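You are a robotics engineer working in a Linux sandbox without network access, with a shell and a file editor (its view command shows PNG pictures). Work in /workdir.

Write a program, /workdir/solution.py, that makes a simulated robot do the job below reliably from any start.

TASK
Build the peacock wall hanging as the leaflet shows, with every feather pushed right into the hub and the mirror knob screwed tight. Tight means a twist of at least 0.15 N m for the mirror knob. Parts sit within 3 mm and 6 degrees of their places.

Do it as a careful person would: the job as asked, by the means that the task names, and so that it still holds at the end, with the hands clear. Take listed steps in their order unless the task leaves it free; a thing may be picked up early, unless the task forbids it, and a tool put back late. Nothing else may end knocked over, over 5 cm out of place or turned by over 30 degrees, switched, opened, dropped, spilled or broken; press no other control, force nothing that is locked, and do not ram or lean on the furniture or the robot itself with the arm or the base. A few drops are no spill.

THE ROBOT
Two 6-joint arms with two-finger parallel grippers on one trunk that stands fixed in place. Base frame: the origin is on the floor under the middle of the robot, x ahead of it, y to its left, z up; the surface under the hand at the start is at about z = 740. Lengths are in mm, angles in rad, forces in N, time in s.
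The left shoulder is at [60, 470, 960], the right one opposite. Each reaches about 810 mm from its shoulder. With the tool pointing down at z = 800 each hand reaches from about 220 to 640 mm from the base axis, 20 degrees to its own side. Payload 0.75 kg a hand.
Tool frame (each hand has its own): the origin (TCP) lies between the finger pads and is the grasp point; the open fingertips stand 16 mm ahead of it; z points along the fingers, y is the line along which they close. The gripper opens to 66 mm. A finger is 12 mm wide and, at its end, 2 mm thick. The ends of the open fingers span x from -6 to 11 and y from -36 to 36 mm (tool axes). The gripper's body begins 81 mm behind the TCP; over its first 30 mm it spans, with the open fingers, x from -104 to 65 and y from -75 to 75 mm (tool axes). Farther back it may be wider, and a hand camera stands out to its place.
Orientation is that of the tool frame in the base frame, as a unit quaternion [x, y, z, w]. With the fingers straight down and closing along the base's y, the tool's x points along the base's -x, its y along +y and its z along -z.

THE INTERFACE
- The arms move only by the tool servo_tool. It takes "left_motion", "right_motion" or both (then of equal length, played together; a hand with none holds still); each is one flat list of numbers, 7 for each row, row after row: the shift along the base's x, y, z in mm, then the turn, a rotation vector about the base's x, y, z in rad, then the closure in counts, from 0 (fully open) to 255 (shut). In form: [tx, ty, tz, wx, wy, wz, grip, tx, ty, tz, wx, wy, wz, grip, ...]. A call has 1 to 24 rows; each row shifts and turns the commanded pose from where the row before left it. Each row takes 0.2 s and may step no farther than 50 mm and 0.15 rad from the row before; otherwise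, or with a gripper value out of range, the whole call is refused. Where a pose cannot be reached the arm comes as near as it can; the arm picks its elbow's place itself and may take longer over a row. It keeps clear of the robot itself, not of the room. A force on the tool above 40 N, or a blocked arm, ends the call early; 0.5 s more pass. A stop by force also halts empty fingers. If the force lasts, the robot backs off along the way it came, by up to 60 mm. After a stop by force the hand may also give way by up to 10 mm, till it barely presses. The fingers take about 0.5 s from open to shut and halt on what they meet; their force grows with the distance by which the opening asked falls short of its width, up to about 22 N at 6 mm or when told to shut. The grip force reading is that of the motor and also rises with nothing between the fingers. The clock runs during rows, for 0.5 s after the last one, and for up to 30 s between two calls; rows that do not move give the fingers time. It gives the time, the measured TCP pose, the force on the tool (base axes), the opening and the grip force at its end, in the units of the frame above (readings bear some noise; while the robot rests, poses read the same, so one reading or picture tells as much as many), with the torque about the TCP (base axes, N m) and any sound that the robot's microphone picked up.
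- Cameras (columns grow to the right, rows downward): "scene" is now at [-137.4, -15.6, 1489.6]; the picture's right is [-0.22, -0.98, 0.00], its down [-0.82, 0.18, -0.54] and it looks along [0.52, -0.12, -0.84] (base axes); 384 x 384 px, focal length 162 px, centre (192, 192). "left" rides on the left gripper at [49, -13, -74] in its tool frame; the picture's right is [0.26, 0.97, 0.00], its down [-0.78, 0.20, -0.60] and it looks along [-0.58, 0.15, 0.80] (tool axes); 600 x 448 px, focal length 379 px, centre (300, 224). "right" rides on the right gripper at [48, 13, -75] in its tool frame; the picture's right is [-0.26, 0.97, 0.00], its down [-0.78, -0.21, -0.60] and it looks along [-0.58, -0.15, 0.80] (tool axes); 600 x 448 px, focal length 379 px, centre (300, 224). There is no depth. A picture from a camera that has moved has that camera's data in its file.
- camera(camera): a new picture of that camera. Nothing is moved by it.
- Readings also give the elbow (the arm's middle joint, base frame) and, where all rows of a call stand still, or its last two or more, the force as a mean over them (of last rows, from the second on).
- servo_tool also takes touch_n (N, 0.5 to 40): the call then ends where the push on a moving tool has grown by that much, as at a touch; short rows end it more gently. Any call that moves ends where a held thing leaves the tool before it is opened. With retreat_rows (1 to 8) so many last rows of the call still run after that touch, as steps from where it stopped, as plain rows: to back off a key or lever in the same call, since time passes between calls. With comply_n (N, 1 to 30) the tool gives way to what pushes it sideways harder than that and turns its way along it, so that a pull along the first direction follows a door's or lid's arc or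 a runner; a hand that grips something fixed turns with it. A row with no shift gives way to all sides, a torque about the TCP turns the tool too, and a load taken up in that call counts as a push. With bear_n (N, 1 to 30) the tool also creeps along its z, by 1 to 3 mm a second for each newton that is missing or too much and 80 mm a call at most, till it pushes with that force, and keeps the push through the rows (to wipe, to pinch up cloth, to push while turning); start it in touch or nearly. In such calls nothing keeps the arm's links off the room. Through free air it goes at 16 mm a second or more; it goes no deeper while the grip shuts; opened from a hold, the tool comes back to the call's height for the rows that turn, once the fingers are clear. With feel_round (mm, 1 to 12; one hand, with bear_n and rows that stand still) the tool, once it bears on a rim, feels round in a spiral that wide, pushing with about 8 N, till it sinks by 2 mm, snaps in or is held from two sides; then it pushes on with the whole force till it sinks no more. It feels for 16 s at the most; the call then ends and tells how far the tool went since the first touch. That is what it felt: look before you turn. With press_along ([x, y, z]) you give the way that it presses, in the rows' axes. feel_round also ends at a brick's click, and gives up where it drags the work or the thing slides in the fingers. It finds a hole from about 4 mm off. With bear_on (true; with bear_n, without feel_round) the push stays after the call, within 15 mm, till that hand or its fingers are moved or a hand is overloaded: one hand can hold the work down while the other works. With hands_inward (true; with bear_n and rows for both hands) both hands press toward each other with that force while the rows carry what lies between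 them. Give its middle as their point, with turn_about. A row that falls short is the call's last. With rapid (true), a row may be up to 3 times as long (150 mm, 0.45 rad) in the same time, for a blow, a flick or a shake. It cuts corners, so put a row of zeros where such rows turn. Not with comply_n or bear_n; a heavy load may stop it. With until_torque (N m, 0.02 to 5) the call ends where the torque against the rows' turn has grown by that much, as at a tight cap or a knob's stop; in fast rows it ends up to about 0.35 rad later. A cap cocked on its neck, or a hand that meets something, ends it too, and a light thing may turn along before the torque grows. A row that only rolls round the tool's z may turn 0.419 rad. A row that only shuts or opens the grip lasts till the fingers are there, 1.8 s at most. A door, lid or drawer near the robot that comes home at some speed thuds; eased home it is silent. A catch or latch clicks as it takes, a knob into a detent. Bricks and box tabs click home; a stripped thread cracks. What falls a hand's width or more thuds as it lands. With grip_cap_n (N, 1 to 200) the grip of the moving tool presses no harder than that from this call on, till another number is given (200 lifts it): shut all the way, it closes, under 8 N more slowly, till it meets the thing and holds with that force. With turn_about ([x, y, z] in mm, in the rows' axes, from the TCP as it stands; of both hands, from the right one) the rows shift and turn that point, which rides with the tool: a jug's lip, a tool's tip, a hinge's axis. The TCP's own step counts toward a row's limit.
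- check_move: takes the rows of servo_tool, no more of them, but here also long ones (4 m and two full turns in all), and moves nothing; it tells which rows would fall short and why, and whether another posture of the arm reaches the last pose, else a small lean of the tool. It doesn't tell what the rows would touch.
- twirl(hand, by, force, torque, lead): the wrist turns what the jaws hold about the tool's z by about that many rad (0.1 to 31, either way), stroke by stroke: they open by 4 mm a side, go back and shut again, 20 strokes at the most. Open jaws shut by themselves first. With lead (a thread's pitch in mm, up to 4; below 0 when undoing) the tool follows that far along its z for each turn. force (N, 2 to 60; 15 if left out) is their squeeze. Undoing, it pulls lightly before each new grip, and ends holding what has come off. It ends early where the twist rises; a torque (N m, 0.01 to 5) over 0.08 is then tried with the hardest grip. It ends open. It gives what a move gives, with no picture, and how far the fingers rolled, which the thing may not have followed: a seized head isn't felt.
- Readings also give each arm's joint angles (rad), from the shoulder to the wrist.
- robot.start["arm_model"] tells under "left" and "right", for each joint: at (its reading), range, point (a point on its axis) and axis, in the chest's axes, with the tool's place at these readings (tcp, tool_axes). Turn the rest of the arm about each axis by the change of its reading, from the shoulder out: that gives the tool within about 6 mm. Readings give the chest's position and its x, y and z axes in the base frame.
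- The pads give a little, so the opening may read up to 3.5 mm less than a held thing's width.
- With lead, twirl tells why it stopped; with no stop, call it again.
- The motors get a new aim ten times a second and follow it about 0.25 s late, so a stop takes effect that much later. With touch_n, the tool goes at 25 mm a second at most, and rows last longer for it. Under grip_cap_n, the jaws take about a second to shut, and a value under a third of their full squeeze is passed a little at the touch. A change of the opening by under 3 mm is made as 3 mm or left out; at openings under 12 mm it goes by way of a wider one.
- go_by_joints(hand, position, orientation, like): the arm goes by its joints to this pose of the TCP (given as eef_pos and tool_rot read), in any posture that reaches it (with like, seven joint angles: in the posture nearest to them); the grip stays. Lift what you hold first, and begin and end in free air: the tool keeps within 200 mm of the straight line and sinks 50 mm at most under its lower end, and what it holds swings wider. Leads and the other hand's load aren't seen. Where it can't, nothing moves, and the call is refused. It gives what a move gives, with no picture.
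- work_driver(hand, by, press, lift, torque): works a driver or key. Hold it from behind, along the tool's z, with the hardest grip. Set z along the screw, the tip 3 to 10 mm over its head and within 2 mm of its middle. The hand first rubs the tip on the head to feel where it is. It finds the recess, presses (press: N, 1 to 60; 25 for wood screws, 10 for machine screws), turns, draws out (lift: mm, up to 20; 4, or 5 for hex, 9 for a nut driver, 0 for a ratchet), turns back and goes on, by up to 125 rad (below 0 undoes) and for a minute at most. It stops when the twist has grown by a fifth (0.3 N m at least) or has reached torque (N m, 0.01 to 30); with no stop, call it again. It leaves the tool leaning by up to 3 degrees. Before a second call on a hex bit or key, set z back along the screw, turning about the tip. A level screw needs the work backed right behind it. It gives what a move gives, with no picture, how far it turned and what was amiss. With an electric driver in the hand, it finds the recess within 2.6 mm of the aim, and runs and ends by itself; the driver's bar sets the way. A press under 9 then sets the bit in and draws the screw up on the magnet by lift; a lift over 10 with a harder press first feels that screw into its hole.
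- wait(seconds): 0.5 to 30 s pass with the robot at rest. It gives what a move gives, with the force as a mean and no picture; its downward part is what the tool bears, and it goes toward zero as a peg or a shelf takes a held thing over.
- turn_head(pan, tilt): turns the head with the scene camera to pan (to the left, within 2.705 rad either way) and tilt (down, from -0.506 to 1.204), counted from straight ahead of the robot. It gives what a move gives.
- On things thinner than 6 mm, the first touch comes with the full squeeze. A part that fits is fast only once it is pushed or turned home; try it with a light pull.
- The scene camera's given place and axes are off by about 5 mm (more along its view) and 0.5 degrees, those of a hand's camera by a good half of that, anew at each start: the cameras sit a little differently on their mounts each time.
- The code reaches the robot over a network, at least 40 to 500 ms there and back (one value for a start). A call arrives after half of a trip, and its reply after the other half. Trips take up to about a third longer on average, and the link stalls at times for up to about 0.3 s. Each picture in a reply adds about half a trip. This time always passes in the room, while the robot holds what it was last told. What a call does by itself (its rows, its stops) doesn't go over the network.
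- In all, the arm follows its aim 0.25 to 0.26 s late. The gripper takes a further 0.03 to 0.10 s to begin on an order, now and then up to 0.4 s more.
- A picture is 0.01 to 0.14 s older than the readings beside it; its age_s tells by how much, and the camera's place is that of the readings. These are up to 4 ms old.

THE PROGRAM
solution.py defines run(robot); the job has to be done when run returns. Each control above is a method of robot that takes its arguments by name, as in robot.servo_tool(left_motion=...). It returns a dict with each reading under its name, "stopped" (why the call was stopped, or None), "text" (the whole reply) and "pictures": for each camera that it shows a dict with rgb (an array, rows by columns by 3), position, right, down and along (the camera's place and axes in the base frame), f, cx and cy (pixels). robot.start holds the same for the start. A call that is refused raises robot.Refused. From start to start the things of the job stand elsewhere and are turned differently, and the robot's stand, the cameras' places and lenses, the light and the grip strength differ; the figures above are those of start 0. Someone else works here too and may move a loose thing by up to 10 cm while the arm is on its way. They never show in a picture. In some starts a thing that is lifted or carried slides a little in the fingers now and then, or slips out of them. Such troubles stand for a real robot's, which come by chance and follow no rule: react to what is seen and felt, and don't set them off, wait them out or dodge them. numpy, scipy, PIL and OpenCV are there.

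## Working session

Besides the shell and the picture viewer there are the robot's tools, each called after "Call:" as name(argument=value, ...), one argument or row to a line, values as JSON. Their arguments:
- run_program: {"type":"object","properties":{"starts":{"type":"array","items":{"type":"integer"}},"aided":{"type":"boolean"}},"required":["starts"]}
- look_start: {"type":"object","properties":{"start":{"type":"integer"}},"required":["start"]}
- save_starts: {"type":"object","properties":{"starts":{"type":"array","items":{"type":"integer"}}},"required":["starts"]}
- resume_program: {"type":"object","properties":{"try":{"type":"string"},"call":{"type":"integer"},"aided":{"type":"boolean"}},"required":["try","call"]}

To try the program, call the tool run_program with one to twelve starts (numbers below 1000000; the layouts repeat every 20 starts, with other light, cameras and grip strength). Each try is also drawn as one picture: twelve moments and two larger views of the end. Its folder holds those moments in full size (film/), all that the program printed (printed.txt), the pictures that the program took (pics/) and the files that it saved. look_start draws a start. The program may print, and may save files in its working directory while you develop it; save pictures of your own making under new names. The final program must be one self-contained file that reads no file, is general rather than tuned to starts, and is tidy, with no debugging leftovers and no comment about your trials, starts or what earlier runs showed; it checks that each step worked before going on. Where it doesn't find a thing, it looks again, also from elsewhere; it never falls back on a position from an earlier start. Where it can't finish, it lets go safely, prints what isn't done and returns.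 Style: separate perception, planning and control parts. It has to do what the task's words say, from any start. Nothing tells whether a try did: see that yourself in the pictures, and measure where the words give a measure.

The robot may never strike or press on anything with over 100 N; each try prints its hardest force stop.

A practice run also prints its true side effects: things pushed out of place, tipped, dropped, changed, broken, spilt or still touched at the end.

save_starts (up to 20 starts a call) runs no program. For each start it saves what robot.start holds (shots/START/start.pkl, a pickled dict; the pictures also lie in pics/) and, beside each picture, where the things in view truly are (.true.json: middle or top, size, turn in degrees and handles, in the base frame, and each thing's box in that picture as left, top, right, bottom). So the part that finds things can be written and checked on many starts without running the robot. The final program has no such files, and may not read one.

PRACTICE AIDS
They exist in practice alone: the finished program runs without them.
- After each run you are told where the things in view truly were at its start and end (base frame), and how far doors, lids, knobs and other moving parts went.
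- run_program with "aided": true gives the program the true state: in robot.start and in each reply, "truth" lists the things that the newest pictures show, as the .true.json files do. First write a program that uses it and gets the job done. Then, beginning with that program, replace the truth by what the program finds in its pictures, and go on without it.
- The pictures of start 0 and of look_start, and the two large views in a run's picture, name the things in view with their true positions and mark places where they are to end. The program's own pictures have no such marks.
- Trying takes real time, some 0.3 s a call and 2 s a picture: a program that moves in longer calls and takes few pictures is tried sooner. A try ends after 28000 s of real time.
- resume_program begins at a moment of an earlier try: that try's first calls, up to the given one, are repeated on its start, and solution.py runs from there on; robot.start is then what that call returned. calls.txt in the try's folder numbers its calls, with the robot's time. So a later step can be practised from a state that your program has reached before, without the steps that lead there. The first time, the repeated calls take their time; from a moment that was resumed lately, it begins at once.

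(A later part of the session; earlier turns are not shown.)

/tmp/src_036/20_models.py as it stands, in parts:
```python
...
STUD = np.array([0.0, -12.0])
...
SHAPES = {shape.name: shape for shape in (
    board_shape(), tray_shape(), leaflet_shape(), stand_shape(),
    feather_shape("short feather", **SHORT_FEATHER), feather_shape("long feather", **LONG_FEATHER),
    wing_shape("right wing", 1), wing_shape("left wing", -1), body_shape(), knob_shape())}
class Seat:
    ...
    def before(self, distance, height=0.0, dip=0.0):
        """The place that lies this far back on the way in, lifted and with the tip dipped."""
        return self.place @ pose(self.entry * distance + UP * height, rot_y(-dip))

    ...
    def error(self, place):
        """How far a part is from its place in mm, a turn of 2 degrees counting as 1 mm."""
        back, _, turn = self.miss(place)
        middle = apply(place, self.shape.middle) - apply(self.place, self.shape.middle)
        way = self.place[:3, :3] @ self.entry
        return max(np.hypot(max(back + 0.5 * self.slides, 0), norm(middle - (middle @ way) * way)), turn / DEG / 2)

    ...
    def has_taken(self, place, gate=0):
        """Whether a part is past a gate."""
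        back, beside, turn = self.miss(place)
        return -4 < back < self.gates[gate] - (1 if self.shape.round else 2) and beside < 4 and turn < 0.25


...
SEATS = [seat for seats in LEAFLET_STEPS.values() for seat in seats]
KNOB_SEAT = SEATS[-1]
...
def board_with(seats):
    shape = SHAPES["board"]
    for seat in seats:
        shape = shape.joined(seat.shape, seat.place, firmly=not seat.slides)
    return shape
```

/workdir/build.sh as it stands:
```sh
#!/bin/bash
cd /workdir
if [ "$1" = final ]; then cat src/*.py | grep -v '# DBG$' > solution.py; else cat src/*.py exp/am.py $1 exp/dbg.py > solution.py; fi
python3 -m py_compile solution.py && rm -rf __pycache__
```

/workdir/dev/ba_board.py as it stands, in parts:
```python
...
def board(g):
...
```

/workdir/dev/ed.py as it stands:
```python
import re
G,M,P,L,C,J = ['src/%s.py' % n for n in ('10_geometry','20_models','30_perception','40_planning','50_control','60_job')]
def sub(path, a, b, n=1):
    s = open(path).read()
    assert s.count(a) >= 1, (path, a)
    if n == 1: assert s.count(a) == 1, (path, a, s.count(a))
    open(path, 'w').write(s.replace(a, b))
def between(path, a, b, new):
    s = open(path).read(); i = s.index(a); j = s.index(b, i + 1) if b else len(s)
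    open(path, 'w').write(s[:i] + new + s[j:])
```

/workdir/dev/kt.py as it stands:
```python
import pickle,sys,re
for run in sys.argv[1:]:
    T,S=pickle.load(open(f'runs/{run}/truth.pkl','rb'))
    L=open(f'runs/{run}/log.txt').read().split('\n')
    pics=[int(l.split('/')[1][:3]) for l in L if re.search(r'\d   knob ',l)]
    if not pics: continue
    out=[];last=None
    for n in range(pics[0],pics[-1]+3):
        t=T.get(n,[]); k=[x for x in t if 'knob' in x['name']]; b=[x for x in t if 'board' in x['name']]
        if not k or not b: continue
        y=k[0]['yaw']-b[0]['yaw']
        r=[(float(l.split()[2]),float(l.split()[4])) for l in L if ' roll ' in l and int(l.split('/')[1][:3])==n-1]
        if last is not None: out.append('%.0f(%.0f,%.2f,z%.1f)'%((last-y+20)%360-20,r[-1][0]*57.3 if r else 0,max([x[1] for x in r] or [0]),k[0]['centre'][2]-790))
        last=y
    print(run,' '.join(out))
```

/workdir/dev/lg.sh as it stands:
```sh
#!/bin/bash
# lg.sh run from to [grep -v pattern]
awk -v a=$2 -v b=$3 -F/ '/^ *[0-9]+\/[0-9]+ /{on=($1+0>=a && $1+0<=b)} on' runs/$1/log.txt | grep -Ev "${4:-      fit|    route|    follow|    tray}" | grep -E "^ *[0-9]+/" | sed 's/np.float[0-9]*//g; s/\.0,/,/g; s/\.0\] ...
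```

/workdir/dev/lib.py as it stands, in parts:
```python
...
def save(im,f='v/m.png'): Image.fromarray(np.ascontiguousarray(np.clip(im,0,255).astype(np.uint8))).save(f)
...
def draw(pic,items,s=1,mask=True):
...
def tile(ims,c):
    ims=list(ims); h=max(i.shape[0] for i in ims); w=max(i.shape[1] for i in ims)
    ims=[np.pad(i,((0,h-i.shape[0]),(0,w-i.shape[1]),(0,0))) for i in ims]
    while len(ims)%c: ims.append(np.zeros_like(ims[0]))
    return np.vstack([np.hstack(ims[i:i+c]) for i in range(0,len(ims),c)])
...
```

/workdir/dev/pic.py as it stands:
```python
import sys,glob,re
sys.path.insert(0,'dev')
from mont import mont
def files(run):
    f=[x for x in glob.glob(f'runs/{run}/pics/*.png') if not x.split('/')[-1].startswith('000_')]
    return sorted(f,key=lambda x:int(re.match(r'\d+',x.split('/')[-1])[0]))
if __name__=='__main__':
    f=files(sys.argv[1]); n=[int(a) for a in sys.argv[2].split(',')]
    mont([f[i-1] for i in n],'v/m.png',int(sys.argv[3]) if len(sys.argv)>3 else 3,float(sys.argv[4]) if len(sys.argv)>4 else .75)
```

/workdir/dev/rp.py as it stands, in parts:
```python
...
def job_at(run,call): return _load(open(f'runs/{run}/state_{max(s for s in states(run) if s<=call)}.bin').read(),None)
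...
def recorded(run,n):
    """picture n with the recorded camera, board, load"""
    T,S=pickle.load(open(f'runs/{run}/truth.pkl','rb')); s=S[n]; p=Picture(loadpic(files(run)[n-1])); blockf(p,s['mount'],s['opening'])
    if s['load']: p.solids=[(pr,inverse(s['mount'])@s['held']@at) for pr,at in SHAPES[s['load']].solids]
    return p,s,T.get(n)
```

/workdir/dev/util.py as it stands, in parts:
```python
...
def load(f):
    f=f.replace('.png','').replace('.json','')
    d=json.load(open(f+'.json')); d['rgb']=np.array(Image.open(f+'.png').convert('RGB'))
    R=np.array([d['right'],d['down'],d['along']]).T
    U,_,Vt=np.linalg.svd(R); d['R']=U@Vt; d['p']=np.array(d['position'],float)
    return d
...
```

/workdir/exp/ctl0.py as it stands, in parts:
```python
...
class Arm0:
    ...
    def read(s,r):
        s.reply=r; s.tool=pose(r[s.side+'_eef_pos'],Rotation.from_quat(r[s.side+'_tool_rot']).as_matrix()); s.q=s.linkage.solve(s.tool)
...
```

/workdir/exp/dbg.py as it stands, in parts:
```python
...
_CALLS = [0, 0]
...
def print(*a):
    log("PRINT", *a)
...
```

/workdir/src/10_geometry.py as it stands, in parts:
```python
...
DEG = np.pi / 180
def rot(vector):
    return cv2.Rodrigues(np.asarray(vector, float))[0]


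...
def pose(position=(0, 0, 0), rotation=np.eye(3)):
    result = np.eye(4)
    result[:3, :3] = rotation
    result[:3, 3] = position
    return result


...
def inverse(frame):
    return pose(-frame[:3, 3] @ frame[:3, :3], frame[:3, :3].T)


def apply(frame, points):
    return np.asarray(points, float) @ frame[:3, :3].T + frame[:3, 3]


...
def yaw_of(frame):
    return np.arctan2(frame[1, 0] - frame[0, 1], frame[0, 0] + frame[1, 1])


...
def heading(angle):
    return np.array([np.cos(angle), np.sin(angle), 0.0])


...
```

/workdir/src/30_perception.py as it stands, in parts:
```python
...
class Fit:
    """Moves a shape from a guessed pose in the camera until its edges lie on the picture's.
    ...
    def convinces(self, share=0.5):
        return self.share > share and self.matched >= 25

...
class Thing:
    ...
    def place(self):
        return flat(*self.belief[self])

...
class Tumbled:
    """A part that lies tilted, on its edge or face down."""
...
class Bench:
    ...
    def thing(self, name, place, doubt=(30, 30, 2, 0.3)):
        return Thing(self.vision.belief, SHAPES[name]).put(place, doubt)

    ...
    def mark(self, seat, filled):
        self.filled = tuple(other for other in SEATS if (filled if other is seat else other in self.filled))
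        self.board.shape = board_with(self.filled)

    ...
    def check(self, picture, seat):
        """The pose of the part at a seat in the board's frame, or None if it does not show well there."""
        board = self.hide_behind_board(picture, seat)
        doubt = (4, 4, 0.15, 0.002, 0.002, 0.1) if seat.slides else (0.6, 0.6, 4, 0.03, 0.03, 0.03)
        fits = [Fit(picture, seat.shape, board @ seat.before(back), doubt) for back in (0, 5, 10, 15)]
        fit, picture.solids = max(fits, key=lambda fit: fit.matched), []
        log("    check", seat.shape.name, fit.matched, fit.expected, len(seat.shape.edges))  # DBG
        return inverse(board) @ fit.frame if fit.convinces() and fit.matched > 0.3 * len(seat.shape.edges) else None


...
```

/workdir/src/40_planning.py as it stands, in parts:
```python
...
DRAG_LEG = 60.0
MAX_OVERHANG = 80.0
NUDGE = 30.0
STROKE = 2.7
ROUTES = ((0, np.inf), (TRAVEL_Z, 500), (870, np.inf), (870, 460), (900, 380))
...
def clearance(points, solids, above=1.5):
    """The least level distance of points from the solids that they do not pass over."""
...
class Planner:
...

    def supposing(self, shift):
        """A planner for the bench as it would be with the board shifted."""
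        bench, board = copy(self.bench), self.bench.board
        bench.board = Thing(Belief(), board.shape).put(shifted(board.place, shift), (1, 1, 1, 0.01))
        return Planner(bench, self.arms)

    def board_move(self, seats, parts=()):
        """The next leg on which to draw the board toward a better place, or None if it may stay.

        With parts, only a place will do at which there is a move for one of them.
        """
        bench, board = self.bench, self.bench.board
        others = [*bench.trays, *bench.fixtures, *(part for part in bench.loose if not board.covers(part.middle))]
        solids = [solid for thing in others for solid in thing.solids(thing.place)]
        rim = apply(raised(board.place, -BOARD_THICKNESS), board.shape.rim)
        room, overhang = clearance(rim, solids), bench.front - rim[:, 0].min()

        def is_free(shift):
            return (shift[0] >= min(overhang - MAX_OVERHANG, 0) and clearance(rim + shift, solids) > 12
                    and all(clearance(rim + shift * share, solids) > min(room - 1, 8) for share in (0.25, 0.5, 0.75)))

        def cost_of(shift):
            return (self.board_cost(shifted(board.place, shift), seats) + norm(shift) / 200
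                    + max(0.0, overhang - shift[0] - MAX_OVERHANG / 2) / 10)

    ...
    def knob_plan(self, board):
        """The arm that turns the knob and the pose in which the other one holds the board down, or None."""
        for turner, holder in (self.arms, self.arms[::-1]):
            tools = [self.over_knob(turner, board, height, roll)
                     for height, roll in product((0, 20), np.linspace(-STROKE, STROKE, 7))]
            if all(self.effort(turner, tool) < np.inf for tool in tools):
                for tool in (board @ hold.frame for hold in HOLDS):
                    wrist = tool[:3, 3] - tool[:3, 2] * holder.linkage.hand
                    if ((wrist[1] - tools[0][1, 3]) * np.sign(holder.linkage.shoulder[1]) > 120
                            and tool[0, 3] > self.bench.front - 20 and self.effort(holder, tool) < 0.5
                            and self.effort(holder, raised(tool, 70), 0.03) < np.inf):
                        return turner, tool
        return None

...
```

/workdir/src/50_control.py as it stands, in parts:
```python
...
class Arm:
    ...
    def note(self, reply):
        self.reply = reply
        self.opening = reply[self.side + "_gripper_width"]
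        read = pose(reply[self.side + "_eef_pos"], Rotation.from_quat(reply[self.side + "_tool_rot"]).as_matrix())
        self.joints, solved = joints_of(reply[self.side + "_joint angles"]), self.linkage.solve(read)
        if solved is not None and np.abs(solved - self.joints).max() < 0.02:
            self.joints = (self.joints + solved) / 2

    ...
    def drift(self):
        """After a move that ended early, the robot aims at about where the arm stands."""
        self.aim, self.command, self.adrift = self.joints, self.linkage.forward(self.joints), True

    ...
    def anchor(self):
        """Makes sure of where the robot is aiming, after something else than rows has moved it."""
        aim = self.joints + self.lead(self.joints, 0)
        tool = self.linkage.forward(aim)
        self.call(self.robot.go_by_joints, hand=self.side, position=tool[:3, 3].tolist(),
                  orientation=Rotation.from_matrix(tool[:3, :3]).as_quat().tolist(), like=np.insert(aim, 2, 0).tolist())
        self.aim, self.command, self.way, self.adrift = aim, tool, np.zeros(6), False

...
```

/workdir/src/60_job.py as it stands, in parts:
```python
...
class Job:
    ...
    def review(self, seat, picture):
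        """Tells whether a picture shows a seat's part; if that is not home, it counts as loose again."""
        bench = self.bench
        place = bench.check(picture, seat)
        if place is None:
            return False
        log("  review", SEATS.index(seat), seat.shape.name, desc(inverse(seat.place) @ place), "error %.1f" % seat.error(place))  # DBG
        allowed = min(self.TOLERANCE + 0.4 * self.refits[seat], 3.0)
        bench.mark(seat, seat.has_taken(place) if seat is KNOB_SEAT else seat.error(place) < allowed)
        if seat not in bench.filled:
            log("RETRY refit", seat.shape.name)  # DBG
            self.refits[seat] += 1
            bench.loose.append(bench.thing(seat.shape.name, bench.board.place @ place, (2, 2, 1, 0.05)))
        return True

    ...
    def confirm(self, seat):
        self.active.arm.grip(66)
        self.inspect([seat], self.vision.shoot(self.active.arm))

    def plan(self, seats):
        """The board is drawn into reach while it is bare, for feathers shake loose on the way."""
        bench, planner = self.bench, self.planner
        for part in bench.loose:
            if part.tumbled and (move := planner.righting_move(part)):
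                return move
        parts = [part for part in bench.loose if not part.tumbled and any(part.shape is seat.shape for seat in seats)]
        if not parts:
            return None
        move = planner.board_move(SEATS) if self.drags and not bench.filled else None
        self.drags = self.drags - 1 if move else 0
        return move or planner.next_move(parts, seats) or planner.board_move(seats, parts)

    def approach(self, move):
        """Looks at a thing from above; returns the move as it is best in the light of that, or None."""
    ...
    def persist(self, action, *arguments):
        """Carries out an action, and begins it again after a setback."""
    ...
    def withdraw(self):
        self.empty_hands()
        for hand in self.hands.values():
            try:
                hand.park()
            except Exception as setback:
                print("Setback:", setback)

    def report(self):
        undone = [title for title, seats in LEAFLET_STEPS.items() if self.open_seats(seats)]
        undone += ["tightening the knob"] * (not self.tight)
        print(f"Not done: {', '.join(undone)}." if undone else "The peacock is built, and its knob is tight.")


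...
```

View /workdir/v/m.png

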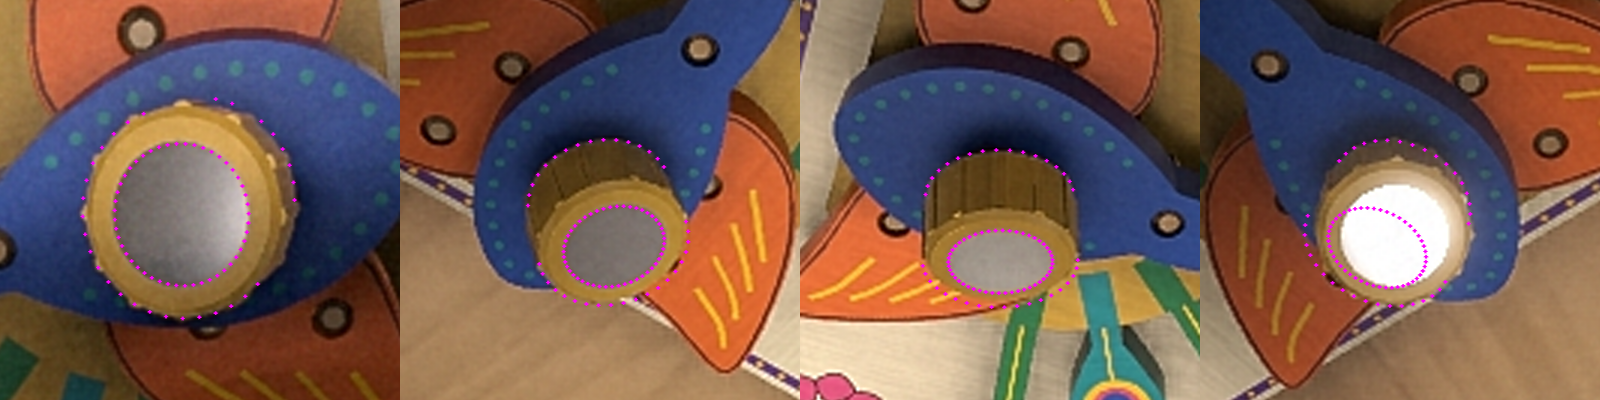

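```bash
cd /workdir && cat > /tmp/e.py <<'E'
exec(open('dev/ed.py').read())
sub(P,'''        fits = [Fit(picture, seat.shape, board @ seat.before(back), doubt) for back in (0, 5, 10, 15)]
        fit, picture.solids''','''        fits = [Fit(picture, seat.shape, board @ seat.before(back), doubt) for back in (0, 5, 10, 15)]
        if seat is KNOB_SEAT and not any(fit.convinces() for fit in fits):
            cocked = (seat.before(5) @ pose(rotation=rot(heading(yaw * DEG) / 4)) for yaw in range(0, 360, 60))
            fits = [Fit(picture, seat.shape, board @ place, (2, 2, 3, 0.12, 0.12, 0.03)) for place in cocked]
        fit, picture.solids''')
sub(J,'''        bench.mark(seat, seat.has_taken(place) if seat is KNOB_SEAT else seat.error(place) < allowed)
''','''        cocked = place[2, 2] < np.cos(9 * DEG)
        bench.mark(seat, seat.has_taken(place) and not cocked if seat is KNOB_SEAT else seat.error(place) < allowed)
''')
sub(J,'''            bench.loose.append(bench.thing(seat.shape.name, bench.board.place @ place, (2, 2, 1, 0.05)))
''','''            place = bench.board.place @ place
            bench.loose.append(Tumbled(seat.shape, place) if cocked else bench.thing(seat.shape.name, place, (2, 2, 1, 0.05)))
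''')
E
python3 /tmp/e.py; cat resume.sh; cat > /tmp/x.py <<'E'
def resumed(job):
    _CALLS[0] = 456
    for arm in job.hands:
        arm.note(job.robot.start); arm.drift(); arm.asked = 66
    for h in job.hands.values(): h.parked = False
    job.bench.loose = []
    job.bench.last_seen[KNOB_SEAT.shape] = apply(job.bench.board.place, np.r_[STUD, 40])
    job.active = [h for a, h in job.hands.items() if a.side == 'right'][0]
    job.active.arm.anchor()
    job.confirm(KNOB_SEAT)
    job.persist(job.fill, [KNOB_SEAT]); job.persist(job.tighten); job.persist(job.fill, [KNOB_SEAT]); job.withdraw(); job.report()
E
./resume.sh 041_start65 433 /tmp/x.py; grep -n "tool_rot\|eef_pos" runs/041_start65/printed.txt | head -3
```

```text
#!/bin/bash
# resume.sh RUN CALL [exp file]
cd /workdir
echo "STATE = '$(cat runs/$1/state_$2.bin)'" > /tmp/state.py
./build.sh "/tmp/state.py $3"
```

Call:
resume_program(
  try="041_start65",
  call=456,
  aided=true,
)

```text
start 65: the program ran to its end; ended at 1201 s after 253 calls; force stops 1, the hardest at 40 N; side effects: none; picture: runs/042_start65/film.png
truly, at the start (base frame, mm): peacock board middle [450.0, 102.0, 766.0], turned 10.0 degrees; long feather middle [322.0, 421.0, 750.0], turned -97.0 degrees; short feather middle [353.0, -171.0, 750.0], turned 169.0 degrees; long feather middle [380.0, 413.0, 750.0], turned -97.0 degrees; short feather middle [346.0, -222.0, 750.0], turned -4.0 degrees; long feather middle [437.0, 406.0, 750.0], turned -97.0 degrees; short feather middle [342.0, -278.0, 750.0], turned -4.0 degrees; long feather middle [495.0, 399.0, 750.0], turned -97.0 degrees; short feather middle [339.0, -334.0, 750.0], turned -4.0 degrees; long feather middle [553.0, 391.0, 750.0],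 turned -97.0 degrees; peacock wing middle [454.0, -250.0, 750.0], turned -106.0 degrees; peacock wing middle [552.0, -187.0, 750.0], turned -135.0 degrees; peacock body middle [516.0, -328.0, 750.0], turned -94.0 degrees; mirror knob middle [414.0, -320.0, 752.0], turned -94.0 degrees; peacock piece tray middle [444.0, -256.0, 746.0], turned -94.0 degrees; long feather tray middle [437.0, 406.0, 746.0], turned -97.0 degrees
truly, at the end (base frame, mm): peacock board middle [337.0, 62.0, 766.0], turned 6.0 degrees; long feather middle [279.0, 76.0, 755.0], turned 138.0 degrees; short feather middle [394.0, 54.0, 755.0], turned 33.0 degrees; long feather middle [390.0, 88.0, 755.0], turned 54.0 degrees; short feather middle [357.0, 80.0, 755.0], turned 77.0 degrees; long feather middle [423.0, 41.0, 755.0], turned 16.0 degrees; short feather middle [312.0, 75.0, 755.0], turned 118.0 degrees; long feather middle [332.0, 103.0, 755.0], turned 96.0 degrees; short feather middle [283.0, 43.0, 755.0], turned 158.0 degrees; long feather middle [257.0, 23.0, 755.0], turned 177.0 degrees; peacock wing middle [312.0, -2.0, 770.0], turned 5.0 degrees; peacock wing middle [374.0, 4.0, 770.0], turned 6.0 degrees; peacock body middle [341.0, 32.0, 780.0], turned 6.0 degrees; mirror knob middle [342.0, 6.0, 792.0], turned -110.0 degrees; long feather tray middle [437.0, 406.0, 746.0], turned -97.0 degrees; peacock piece tray middle [444.0, -256.0, 746.0], turned -94.0 degrees
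 709/025 The peacock is built, and its knob is tight.
{'refit knob': 1} moves 2 [709, 25] real 1135 cpu 19
```

```bash
cd /workdir && python3 dev/kt.py runs/041_start* 2>/dev/null | cut -c1-200 || true; python3 dev/kt.py $(ls runs | grep ^041) 042_start65 | cut -c1-200; dev/lg.sh 041_start78 425 436 'fit |tray |route|carry' 170; echo; dev/lg.sh 041_start78 480 490 'fit |tray |route|carry' 170; echo;  dev/lg.sh 041_start71 548 560 'fit |tray |route|carry' 170
```

```text
041_start50 293(309,0.19,z7.0) 310(309,0.16,z6.0) 310(309,0.16,z5.0) 314(309,0.17,z4.0) 314(309,0.15,z3.0) 313(309,0.19,z2.0) 301(309,0.26,z2.0) 5(43,0.36,z2.0) 0(43,0.23,z2.0) 1(43,0.34,z2.0) 0(34,0.
041_start52 311(309,0.16,z7.0) 311(309,0.14,z6.0) 315(309,0.14,z5.0) 319(309,0.17,z4.0) 316(309,0.18,z3.0) 314(309,0.19,z2.0) 293(309,0.40,z2.0) 3(26,0.45,z2.0) 0(0,0.00,z2.0)
041_start60 312(309,0.16,z7.0) 311(309,0.19,z6.0) 310(309,0.16,z5.0) 307(309,0.18,z4.0) 302(309,0.15,z3.0) 309(309,0.18,z2.0) 263(309,0.16,z2.0) 46(60,0.36,z2.0) 1(60,0.35,z2.0) 1(17,0.32,z2.0) 0(0,0.
041_start63 312(309,0.13,z7.0) 307(309,0.14,z6.0) 301(309,0.15,z5.0) 307(309,0.16,z4.0) 310(309,0.20,z3.0) 313(309,0.19,z2.0) 314(309,0.20,z2.0) 16(34,0.37,z2.0) 3(17,0.41,z2.0) 0(0,0.00,z2.0)
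041_start66 33(34,0.12,z7.0) 304(309,0.17,z7.0) 310(309,0.20,z6.0) 313(309,0.17,z5.0) 312(309,0.16,z4.0) 315(309,0.18,z3.0) 317(309,0.18,z2.0) 269(284,0.42,z2.0) 2(17,0.33,z1.0) 0(26,0.29,z1.0) 1(17,0
041_start67 320(309,0.12,z7.0) 314(309,0.15,z6.0) 315(309,0.11,z5.0) 316(309,0.13,z4.0) 318(309,0.15,z3.0) 314(309,0.16,z2.0) 269(284,0.38,z2.0) 1(17,0.31,z2.0) 0(17,0.35,z2.0) 0(0,0.00,z2.0)
041_start71 307(309,0.19,z7.0) 309(309,0.17,z6.0) 311(309,0.19,z5.0) 317(309,0.18,z4.0) 313(309,0.16,z3.0) 314(309,0.17,z2.0) 309(309,0.43,z2.0) 0(0,0.00,z2.0)
041_start75 304(309,0.18,z7.0) 303(309,0.14,z6.0) 306(309,0.17,z5.0) 311(309,0.14,z4.0) 313(309,0.15,z3.0) 314(309,0.18,z2.0) 312(309,0.39,z2.0) 6(26,0.36,z2.0) 1(26,0.37,z2.0) 0(0,0.00,z2.0)
041_start76 312(309,0.17,z7.0) 312(309,0.17,z6.0) 315(309,0.16,z5.0) 313(309,0.16,z4.0) 317(309,0.20,z3.0) 315(309,0.20,z2.0) 287(309,0.23,z2.0) 13(26,0.53,z2.0) 0(0,0.00,z2.0)
041_start78 308(309,0.17,z7.0) 310(309,0.13,z6.0) 314(309,0.11,z5.0) 313(309,0.15,z4.0) 316(309,0.14,z3.0) 315(309,0.15,z2.0) 283(301,0.29,z1.0) 6(43,0.37,z1.0) 0(43,0.28,z2.0) 0(0,0.00,z2.0)
041_start79 316(309,0.16,z7.0) 315(309,0.17,z6.0) 314(309,0.18,z5.0) 315(309,0.17,z4.0) 315(309,0.17,z3.0) 317(309,0.17,z2.0) 272(284,0.38,z2.0) 3(26,0.41,z2.0) 1(9,0.54,z2.0) 0(0,0.00,z2.0)
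042_start65 306(309,0.15,z7.0) 302(309,0.12,z6.0) 306(309,0.17,z5.0) 309(309,0.14,z4.0) 311(309,0.14,z3.0) 308(309,0.16,z2.0) 300(309,0.14,z2.0) 22(34,0.42,z2.0) 0(0,0.00,z2.0)
 425/130 in hand 56 90 [0.2 -0.0 -0.2 | -0.4 0.4 0.1] 39.1
 425/130 follow board 73 108
 425/130 sight [-1.0 -4.5 45.0 | -0.6 1.0 0.3] board moved [0.2 0.0 -0.0 | 0.0 0.0 -0]
 427/131 in hand 52 99 [0.1 -0.2 -0.6 | 1.9 -0.9 -0] 39.1
 427/131 follow board 108 140
 427/131 sight [-2.6 -3.1 15.6 | -0.8 -1.5 0.4] board moved [0.2 -0.1 -0.0 | 0.0 0.0 -0.1]
 429/132 in hand 56 98 [-0.4 -0.1 -1.4 | 1.4 -1.9 -0.2] 39.1
 429/132 follow board 106 144
 429/132 sight [-2.7 -1.3 11.7 | 0.3 -1.7 0.6] board moved [-0.2 0.1 -0.0 | 0.0 0.0 -0.4]
 430/132 feel 1.3 [-2.2 -2.3 6.0 | -0.5 0.6 0.4]
 431/133 in hand 58 96 [0.3 0.2 1.7 | -1.2 2.0 -0.1] 39.1
 431/133 follow board 55 149
 432/134 in hand 55 91 [-0.3 0.3 0.6 | -1.5 -0.0 -0.1] 39.1
 432/134 follow board 44 153
 432/134 PRINT Setback: the board does not show

 480/147 in hand 60 97 [0.2 2.0 -1.5 | 0.9 0.5 1.4] 38.8
 482/148 in hand 69 97 [0.1 0.1 -0.1 | 0.0 0.1 0] 38.8
 482/148 follow board 114 151
 482/148 sight [0.0 1.3 43.2 | 0.1 0.1 0.1] board moved [0.1 0.2 0.0 | 0.0 0.0 0.1]
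 484/149 in hand 77 97 [-0.1 -0.0 0.2 | 0.0 -0.2 0] 38.8
 484/149 follow board 94 142
 484/149 sight [1.2 0.7 15.1 | -0.2 0.2 -0] board moved [0.2 0.2 -0.0 | 0.0 0.0 0]
 486/150 in hand 71 98 [0.2 -0.0 -0.2 | 0.1 0.1 -0.1] 38.8
 486/150 follow board 44 138
 487/151 in hand 68 97 [-0.1 0.0 0.1 | -0.2 -0.1 0] 38.8
 487/151 follow board 44 138
 487/151 PRINT Setback: the board does not show

 548/167 follow board 338 503
 548/167 check longF 120 135 180
 548/167 review 6 longF [0.7 0.1 -0.0 | 0.0 0.0 0.5] error 1.3
 548/167 check longF 74 97 180
 548/167 review 8 longF [0.2 0.2 -0.0 | 0.0 0.0 0.6] error 1.0
 548/167 MOVE left shortF [281.7 84.7 750.8 | 0.0 0.0 20.4] w24 lean(-10 2) cost 1.9 seat 2 
 550/168 observe [('shortF', [311, 96, 760], 21)]
 552/169 follow shortF 97 126
 554/169 down [-0.3 -0.3 -1.1 | 0.3 0.2 -0.1] 32
 555/169 grip 22.3 24
 556/170 in hand 78 98 [0.2 -0.3 0.0 | 0.5 0.1 0.5] 22.3
 556/170 follow board 72 181
 557/171 in hand 77 98 [0.0 -0.0 -0.0 | 0.1 0.0 -0] 22.3
 557/171 follow board 70 181
 557/171 PRINT Setback: the board does not show
```

View /workdir/runs/041_start78/film.png

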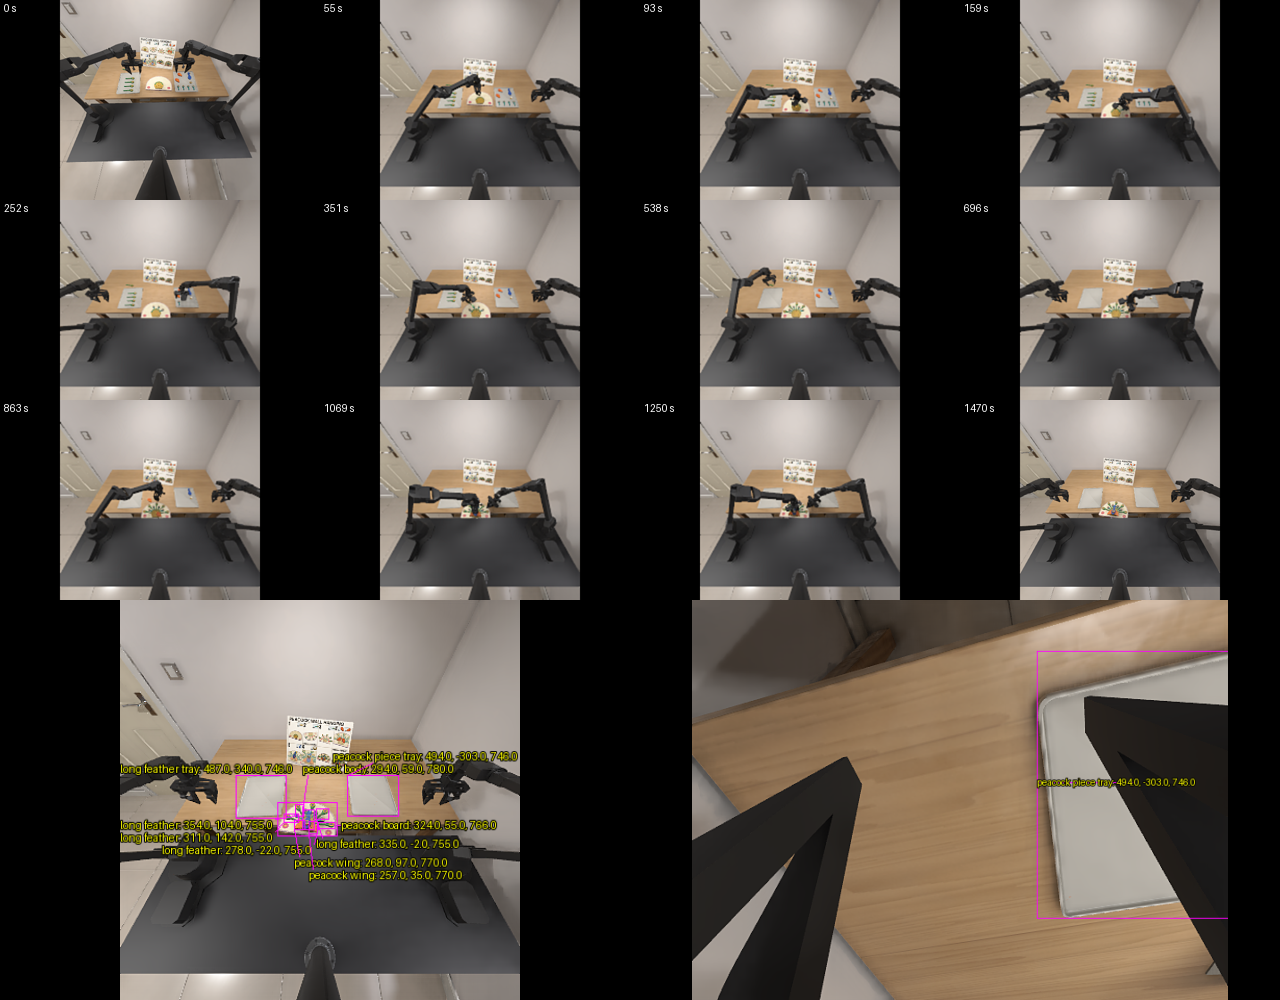

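```bash
cd /workdir && cat > /tmp/k.py <<'E'
exec(open('dev/rp.py').read())
ims=[]
for run,ns in (('041_start78',(132,133,149,150)),('041_start71',(169,170))):
  for n in ns:
    p,s,T=recorded(run,n)
    for t in T or []:
        if t['name'] in('peacock board',): print(run,n,'  ',t['name'],t['centre'],t['yaw'],t.get('foot_top_z'),t.get('tilt'))
    sh=board_with(tuple(SEATS[i] for i in s['filled']))
    ims.append(draw(p,[(sh,inverse(s['camera'])@s['board'])],1))
save(tile(ims,2))
print(job_at('041_start78',430).bench.front, job_at('041_start71',430).bench.front)
E
python3 /tmp/k.py
```

```text
041_start78 132    peacock board [306.0, 39.0, 767.0] -91.0 [738.0, 796.0] 1
041_start78 133    peacock board [301.0, 39.0, 770.0] -91.0 [724.0, 816.0] 11
041_start78 149    peacock board [307.0, 39.0, 766.0] -91.0 [740.0, 793.0] 0
041_start78 150    peacock board [302.0, 39.0, 770.0] -91.0 [726.0, 814.0] 10
041_start71 169    peacock board [304.0, 69.0, 766.0] -93.0 [740.0, 793.0] 0
041_start71 170    peacock board [304.0, 69.0, 766.0] -93.0 [740.0, 793.0] 0
293.6375747342445 224.2896640476514
```

View /workdir/v/m.png

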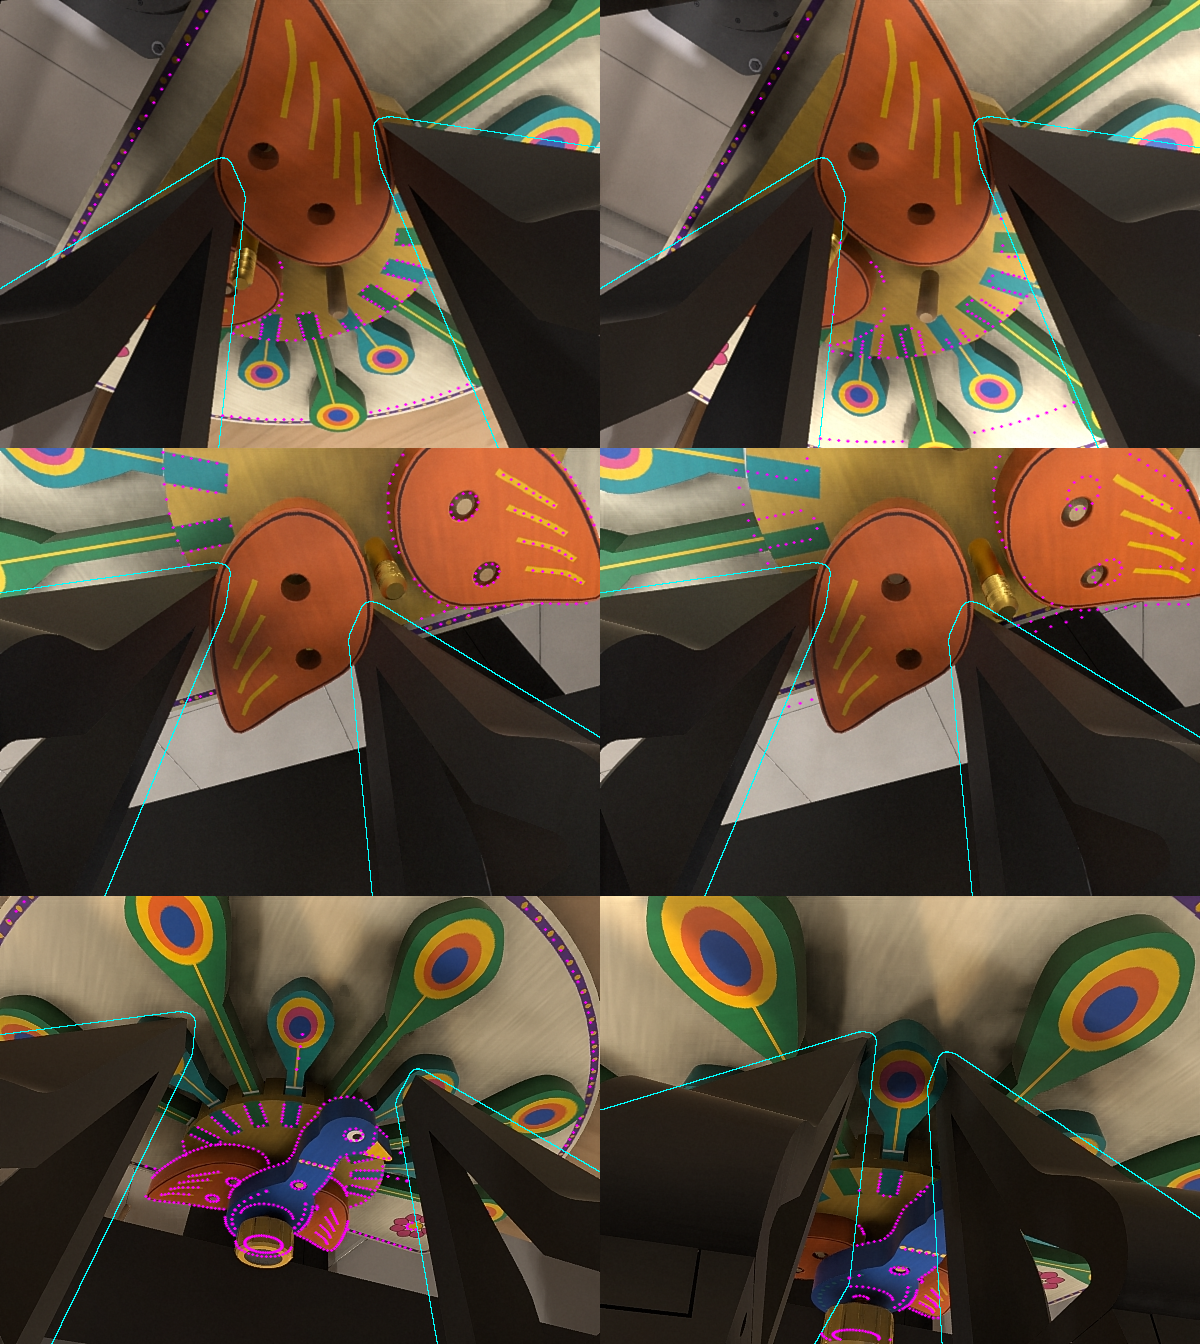

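```bash
cd /workdir && grep "dragged\|board cost" runs/041_start78/log.txt | cut -c1-150; grep -n "^STUD\|^DOWEL\|^WING_PEGS\|^BARE\|^HUB\|^BOARD\|^PEG" src/20_models.py; cat dev/t_plan2.py; cat > /tmp/k.py <<'E'
exec(open('dev/rp.py').read())
for run in sorted(os.listdir('runs')):
    if not run.startswith(('040','041')): continue
    T,S=pickle.load(open(f'runs/{run}/truth.pkl','rb'))
    j=job_at(run,10000); f=j.bench.front
    xs=[(apply(s['board'],np.array([0,27.,0]))[0]-f,n,len(s['filled'])) for n,s in S.items() if s['board'] is not None and n>12]
    first=[x for x in xs if x[2]>=1][0]
    tl=max([t.get('tilt') or 0 for n in T for t in T[n] if t['name']=='peacock board'])
    print(run,'front %.0f'%f,'yaw %.0f'%(yaw_of(j.bench.board.place)/DEG),'com margin: start %.0f at first %.0f min %.0f'%(xs[0][0],first[0],min(xs)[0]),'max tilt',tl)
E
sed -i '1i import os' /tmp/k.py; python3 /tmp/k.py
```

```text
  30/013   board cost 129.72296170561754 [(np.float64(16.2), [-120.0, 20.0]), (np.float64(16.4), [-140.0, 40.0])]
  43/016   dragged [390.9 15.1 751.2 | -0.0 -0.0 -93.9]
  43/016   board cost 49.92201492165106 [(np.float64(14.1), [-100.0, 40.0]), (np.float64(15.4), [-100.0, 0.0])]
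  57/019   dragged [340.0 40.3 750.9 | -0.0 -0.0 -92.8]
  57/019   board cost 18.660540188561022 [(np.float64(14.0), [-60.0, 0.0]), (np.float64(14.7), [-60.0, 20.0])]
  71/022   dragged [275.1 43.8 750.9 | -0.0 -0.0 -92.2]
  71/022   board cost 13.666197214020166 [(np.float64(15.0), [0.0, 20.0]), (np.float64(15.1), [40.0, -20.0])]
22:BOARD_THICKNESS = 10.0
24:HUB_RADIUS = 51.7
25:HUB_HEIGHT = 14.6
29:STUD = np.array([0.0, -12.0])
30:STUD_TOP = 43.0
31:DOWEL = np.array([0.0, 22.0])
32:DOWEL_TOP = 33.0
33:WING_PEGS = np.array([[22.0, -6.0], [26.0, -26.0]])
34:PEG_TOP = 23.6
35:BARE_SPOTS = [(x * side, y) for x, y in ((45, 124), (114, 66), (130, -42)) for side in (1, -1)]
exec(open('dev/lay.py').read().split("if __name__")[0])
_put=Thing.put; Thing.put=lambda s,p,d=(1,1,1,.01): _put(s,p,d)
VERB=len(sys.argv)>2
def log(*a): print(*a) if VERB else None
class FakeArm:
    def __init__(s,S,side,R): s.side=side; s.linkage=Linkage(S,side); s.offsets=R.normal(size=6)*(.012,.01,.01,.03,.025,.035); s.joints=np.zeros(6)
for seed in eval(sys.argv[1]):
    s=seed%20; R=np.random.default_rng(seed)
    S=start_of(s); arms=[FakeArm(S,h,R) for h in('left','right')]; V=Vision(None,arms); B=Bench(V); t0=time.time()
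    assert B.survey(Picture(S['pictures']['scene'])); wings=['right wing','left wing']; sv=B.board.middle
    for t in truths(s):
        if 'board' in t['name']: B.board.put(truth_pose(t)[1])
    B.realign((sv-B.board.middle)*(1,1,0))
    for t in truths(s):
        if 'tray' in t['name']: B.trays[0 if 'long' in t['name'] else 1].put(flat(*t['centre'][:2],740,t['yaw']*DEG+np.pi/2)); continue
        n,T=truth_pose(t,wings.pop() if 'wing' in t['name'] else None)
        if n!='board': B.loose.append(B.thing(n,T))
    if not B.parts(SHAPES['knob']): B.loose.append(B.thing('knob',shifted(B.parts(SHAPES['body'])[0].place,(-100,0,0))))
    P=Planner(B,arms); out=[]; drags=8
    def jolt(sh,yaw,by=np.zeros(3)):
        old=B.board.place; B.board.put(shifted(old@flat(*R.normal(size=2)*sh,0,R.normal()*yaw*DEG),by))
        for p in B.loose:
            if p.place[2,3]>748: p.put(B.board.place@inverse(old)@p.place)
    def displace(p):
        for _ in range(50):
            T=shifted(p.place,heading(R.uniform(0,6.3))*R.uniform(40,100))@flat(0,0,0,R.normal()*0.5); rim=apply(T,p.shape.rim); lv=B.ground(rim[0])
            hi=[(a,f) for a,f in B.solids([p]) if f[2,3]+a.top>lv+3]
            if rim[:,0].min()>B.front-20 and rim[:,0].min()<max(720,apply(p.place,p.shape.rim)[:,0].min()) and abs(rim[:,1]).max()<620 and all(B.ground(q)==lv for q in rim) and lv<749 and clearance(rim-UP*50,hi)>4:
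                p.put(flat(*T[:2,3],lv,yaw_of(T))); return
    for p in R.choice(B.loose,2): displace(p)
    steps=list(LEAFLET_STEPS.values())+['knob','refit','refit']
    for seats in steps:
        if seats=='knob':
            for it in range(6):
                if P.knob_plan(B.board.place): out.append('K'); jolt(8,4); break
                m=P.board_move([KNOB_SEAT])
                if m is None: out.append('STUCK-knob'); break
                out.append('D'); jolt(2,1.5,(m.place-m.thing.place)[:3,3])
            continue
        if seats=='refit':
            seats=[SEATS[R.integers(9)]]; B.mark(seats[0],False); by=R.choice([3,8,22]); out.append('F%d+%d'%(SEATS.index(seats[0]),by))
            B.loose.append(B.thing(seats[0].shape.name,B.board.place@seats[0].before(by)))
        for it in range(25):
            op=[x for x in seats if x not in B.filled]
            if not op: break
            parts=[p for p in B.loose if any(p.shape is x.shape for x in op)]
            m=P.board_move(SEATS) if drags and not B.filled else None
            drags=drags-1 if m else 0
            m=m or P.next_move(parts,op) or P.board_move(op,parts)
            if m is None or it==24:
                out.append('STUCK' if m is None else 'LOOP')
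                print('  board',B.board.place[:3,3].round(),round(yaw_of(B.board.place)/DEG),'leaflet',B.leaflet.place[:3,3].round(),'front',round(B.front),[SEATS.index(x) for x in op],[(p.middle.round(),round(yaw_of(p.place)/DEG),len(P.picks(p,GRASPS[p.shape.name]))) for p in parts],P.board_cost(B.board.place,op))
                if VERB and os.path.exists('/tmp/dbg1.py'): exec(open('/tmp/dbg1.py').read())
                for x in op: B.mark(x,True)
                for p in parts: B.loose.remove(p)
                break
            if m.thing is B.board: out.append('D%s%s'%(m.arm.side[0],(m.place-m.thing.place)[:2,3].round().astype(int).tolist())); jolt(3,1.5,(m.place-m.thing.place)[:3,3])
            elif m.seat:
                out.append('%s%.0f'%(m.arm.side[0],m.cost)); B.loose.remove(m.thing); B.mark(m.seat,True)
                jolt(1,0.5,-(B.board.place@m.seat.place)[:3,0]*R.uniform(0,4)*m.seat.slides)
            elif m.nudges: out.append('N%s'%(m.arm.side[0])); m.thing.put(m.place)
            else: out.append('R%s'%(m.arm.side[0])); m.thing.put(m.place@flat(*R.normal(size=2)*2,0,R.normal()*0.03))
        out.append('|')
    print(seed,' '.join(out).replace(', ',','),'oh%.0f'%(B.front-apply(B.board.place,B.board.shape.rim)[:,0].min()),'%.0fs'%(time.time()-t0),flush=True)
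040_start41 front 211 yaw 179 com margin: start 210 at first 171 min 134 max tilt 0
040_start42 front 210 yaw -15 com margin: start 198 at first 160 min 140 max tilt 0
040_start44 front 245 yaw -22 com margin: start 175 at first 131 min 128 max tilt 0
040_start46 front 259 yaw -159 com margin: start 235 at first 121 min 105 max tilt 0
040_start47 front 250 yaw 179 com margin: start 242 at first 113 min 109 max tilt 0
040_start48 front 264 yaw -159 com margin: start 174 at first 103 min 91 max tilt 0
040_start49 front 207 yaw 171 com margin: start 190 at first 154 min 149 max tilt 0
040_start50 front 247 yaw 174 com margin: start 179 at first 109 min 106 max tilt 0
040_start52 front 258 yaw -173 com margin: start 252 at first 121 min 99 max tilt 0
040_start53 front 196 yaw -165 com margin: start 172 at first 175 min 157 max tilt 0
040_start56 front 262 yaw 173 com margin: start 243 at first 104 min 94 max tilt 0
040_start59 front 263 yaw -11 com margin: start 233 at first 120 min 96 max tilt 0
041_start50 front 247 yaw 167 com margin: start 179 at first 116 min 102 max tilt 0
041_start52 front 291 yaw -163 com margin: start 220 at first 94 min 87 max tilt 0
041_start60 front 212 yaw 6 com margin: start 203 at first 161 min 137 max tilt 0
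041_start63 front 290 yaw -2 com margin: start 190 at first 78 min 75 max tilt 0
041_start65 front 236 yaw 10 com margin: start 216 at first 128 min 107 max tilt 0
041_start66 front 296 yaw -162 com margin: start 198 at first 111 min 102 max tilt 0
041_start67 front 287 yaw 178 com margin: start 206 at first 89 min 84 max tilt 0
041_start71 front 224 yaw -96 com margin: start 220 at first 58 min 51 max tilt 0
041_start75 front 293 yaw -96 com margin: start 145 at first 21 min 12 max tilt 1
041_start76 front 289 yaw 170 com margin: start 216 at first 75 min 72 max tilt 0
041_start78 front 294 yaw -100 com margin: start 165 at first 8 min -2 max tilt 11
041_start79 front 295 yaw -3 com margin: start 201 at first 82 min 76 max tilt 0
```

```bash
cd /workdir && cat > /tmp/e.py <<'E'
exec(open('dev/ed.py').read())
sub(L,'''MAX_OVERHANG = 80.0
''','''MAX_OVERHANG = 80.0
LEAST_FOOTING = 45.0
''')
sub(L,'''    def supposing(self, shift):''','''    def overhang(self):
        """How much too far the board juts out over the table's edge, by its rim or by its centre of mass."""
        board = self.bench.board
        rim, centre = apply(board.place, board.shape.rim), apply(board.place, SHAPES["board"].centre)
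        return self.bench.front - min(rim[:, 0].min() + MAX_OVERHANG, centre[0] - LEAST_FOOTING)

    def supposing(self, shift):''')
sub(L,'''clearance(rim, solids), bench.front - rim[:, 0].min()
''','''clearance(rim, solids), self.overhang()
''')
sub(L,'''min(overhang - MAX_OVERHANG, 0) and''','''min(overhang, 0) and''')
sub(L,'''                    + max(0.0, overhang - shift[0] - MAX_OVERHANG / 2) / 10)''','''                    + max(0.0, overhang - shift[0] + 40) / 10 + max(0.0, overhang - shift[0]) / 4)''')
sub(L,'''tool[0, 3] > self.bench.front - 20 and''','''tool[0, 3] > self.bench.front - 5 and''')
sub(J,'''        self.drags = self.drags - 1 if move else 0
''','''        self.drags = self.drags - 1 if move else 0
        if move is None and planner.overhang() > 25:
            move = planner.board_move(seats)
''')
sub(J,'''            bench.loose.append(Tumbled(seat.shape, place) if cocked else bench.thing(seat.shape.name, place, (2, 2, 1, 0.05)))
''','''            part = Tumbled(seat.shape, place) if cocked else bench.thing(seat.shape.name, place, (2, 2, 1, 0.05))
            bench.loose.append(part)
''')
E
python3 /tmp/e.py; python3 -c "
exec(open('dev/lib.py').read()); print(SHAPES['board'].centre)"; grep -n "def centre" -A12 src/20_models.py; sed -i "s/'oh%.0f'%(B.front-apply(B.board.place,B.board.shape.rim)\[:,0\].min())/'oh%.0f'%P.overhang()/; s/m=m or P.next_move/m=m or (P.board_move(op) if P.overhang()>25 else None) or P.next_move/" dev/t_plan2.py; (python3 dev/t_plan2.py "[15,35,55,75,11,31]" > /tmp/a.txt &  python3 dev/t_plan2.py "[18,38,58,78,98,51]" > /tmp/b.txt; wait); cat /tmp/a.txt /tmp/b.txt
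```

```text
[ 0. 45.  0.]
158:    def centre(self):
159-        return self.middle * (1, 1, 0.5)
160-
161-    @cached_property
162-    def rim(self):
163-        """Points all round the outline, at the level of the origin."""
164-        ends = zip(self.outline, np.roll(self.outline, -1, 0))
165-        points = np.vstack([np.linspace(a, b, 1 + int(norm(b - a) / 10), endpoint=False) for a, b in ends])
166-        return np.c_[points, np.zeros(len(points))]
167-
168-    @cached_property
169-    def corners(self):
170-        """Points all round the outline, at the bottom and at the top."""
15 Dl[-50,-20] Dl[-30,-10] r0 r1 Rr l0 Rr l0 | l0 l0 l1 l3 Rl r0 | r0 r0 | r0 | r0 | K F4+22 r0 | F1+3 l1 | oh-30 15s
35 Dl[-50,-20] Dl[-30,-10] r0 r2 Rr l0 Rr l0 | l0 l0 l1 l3 Rl r0 | r0 r0 | r0 | r0 | K F3+3 l0 | F5+22 r0 | oh-37 16s
55 Dl[-50,-20] Dl[-60,0] r0 r0 Rr l0 Rr l0 | l0 l0 l2 l3 Rl r0 | r0 r0 | r0 | r0 | K F4+22 r0 | F6+3 l0 | oh7 12s
75 Dl[-50,-20] Dl[-60,0] r0 r0 Rr l0 Rr l0 | l0 l0 l0 l1 Rl r0 | r0 r0 | r0 | r0 | K F2+3 l1 | F8+8 l0 | oh7 13s
11 Dl[-53,0] Dl[-50,10] Dl[-40,20] r0 r0 Rr l0 Rr l0 | l0 l0 l0 l1 l1 | r0 r0 | r0 | r0 | K F4+3 r0 | F8+3 l0 | oh-34 15s
31 Dl[-47,7] Dl[-50,0] Dl[-40,0] r0 r0 Rr l0 Rr l0 | l0 l0 l1 l1 l2 | r0 r0 | r0 | r0 | K F3+3 l1 | F0+22 r0 | oh-41 15s
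18 Dr[-50,20] Dl[-30,10] Dl[-40,0] r0 r0 r3 Rr l0 | l0 l0 l1 l3 Rl r0 | r0 r0 | r0 | r0 | K F4+8 r0 | F4+8 r0 | oh-10 12s
38 Dr[-50,20] Dl[-30,10] Dl[-30,-10] r0 r0 r5 Rr l0 | l0 l0 l1 l3 Rl r0 | r0 r0 | r0 | r0 | K F0+22 r0 | F2+3 l1 | oh-27 15s
58 Dr[-50,20] Dl[-30,10] Dl[-40,20] Dl[-20,0] r0 r0 Rr l0 Rr l0 | l0 l0 l0 l1 Rl r0 | r0 r0 | r1 | r0 | K F3+8 l0 | F7+8 l0 | oh2 13s
78 Dr[-50,20] Dl[-40,10] Dl[-40,20] r0 r0 Rr l0 Rr l0 | l0 l0 l0 l1 Rl r0 | r0 r0 | r0 | r0 | K F8+22 l0 | F7+8 l0 | oh15 11s
98 Dr[-50,20] Dl[-30,10] Dl[-30,10] r0 r0 Rr l0 Rr l0 | l0 l0 l1 l3 Rl r0 | r0 r0 | r0 | r0 | K F1+22 r1 | F6+8 l0 | oh-18 11s
51 Dl[-47,7] Dl[-50,10] Dl[-40,0] r0 r0 r4 Rr l0 | l0 l0 l0 l1 l1 | r0 r0 | r0 | r0 | K F1+8 l1 | F0+3 r0 | oh-33 12s
```

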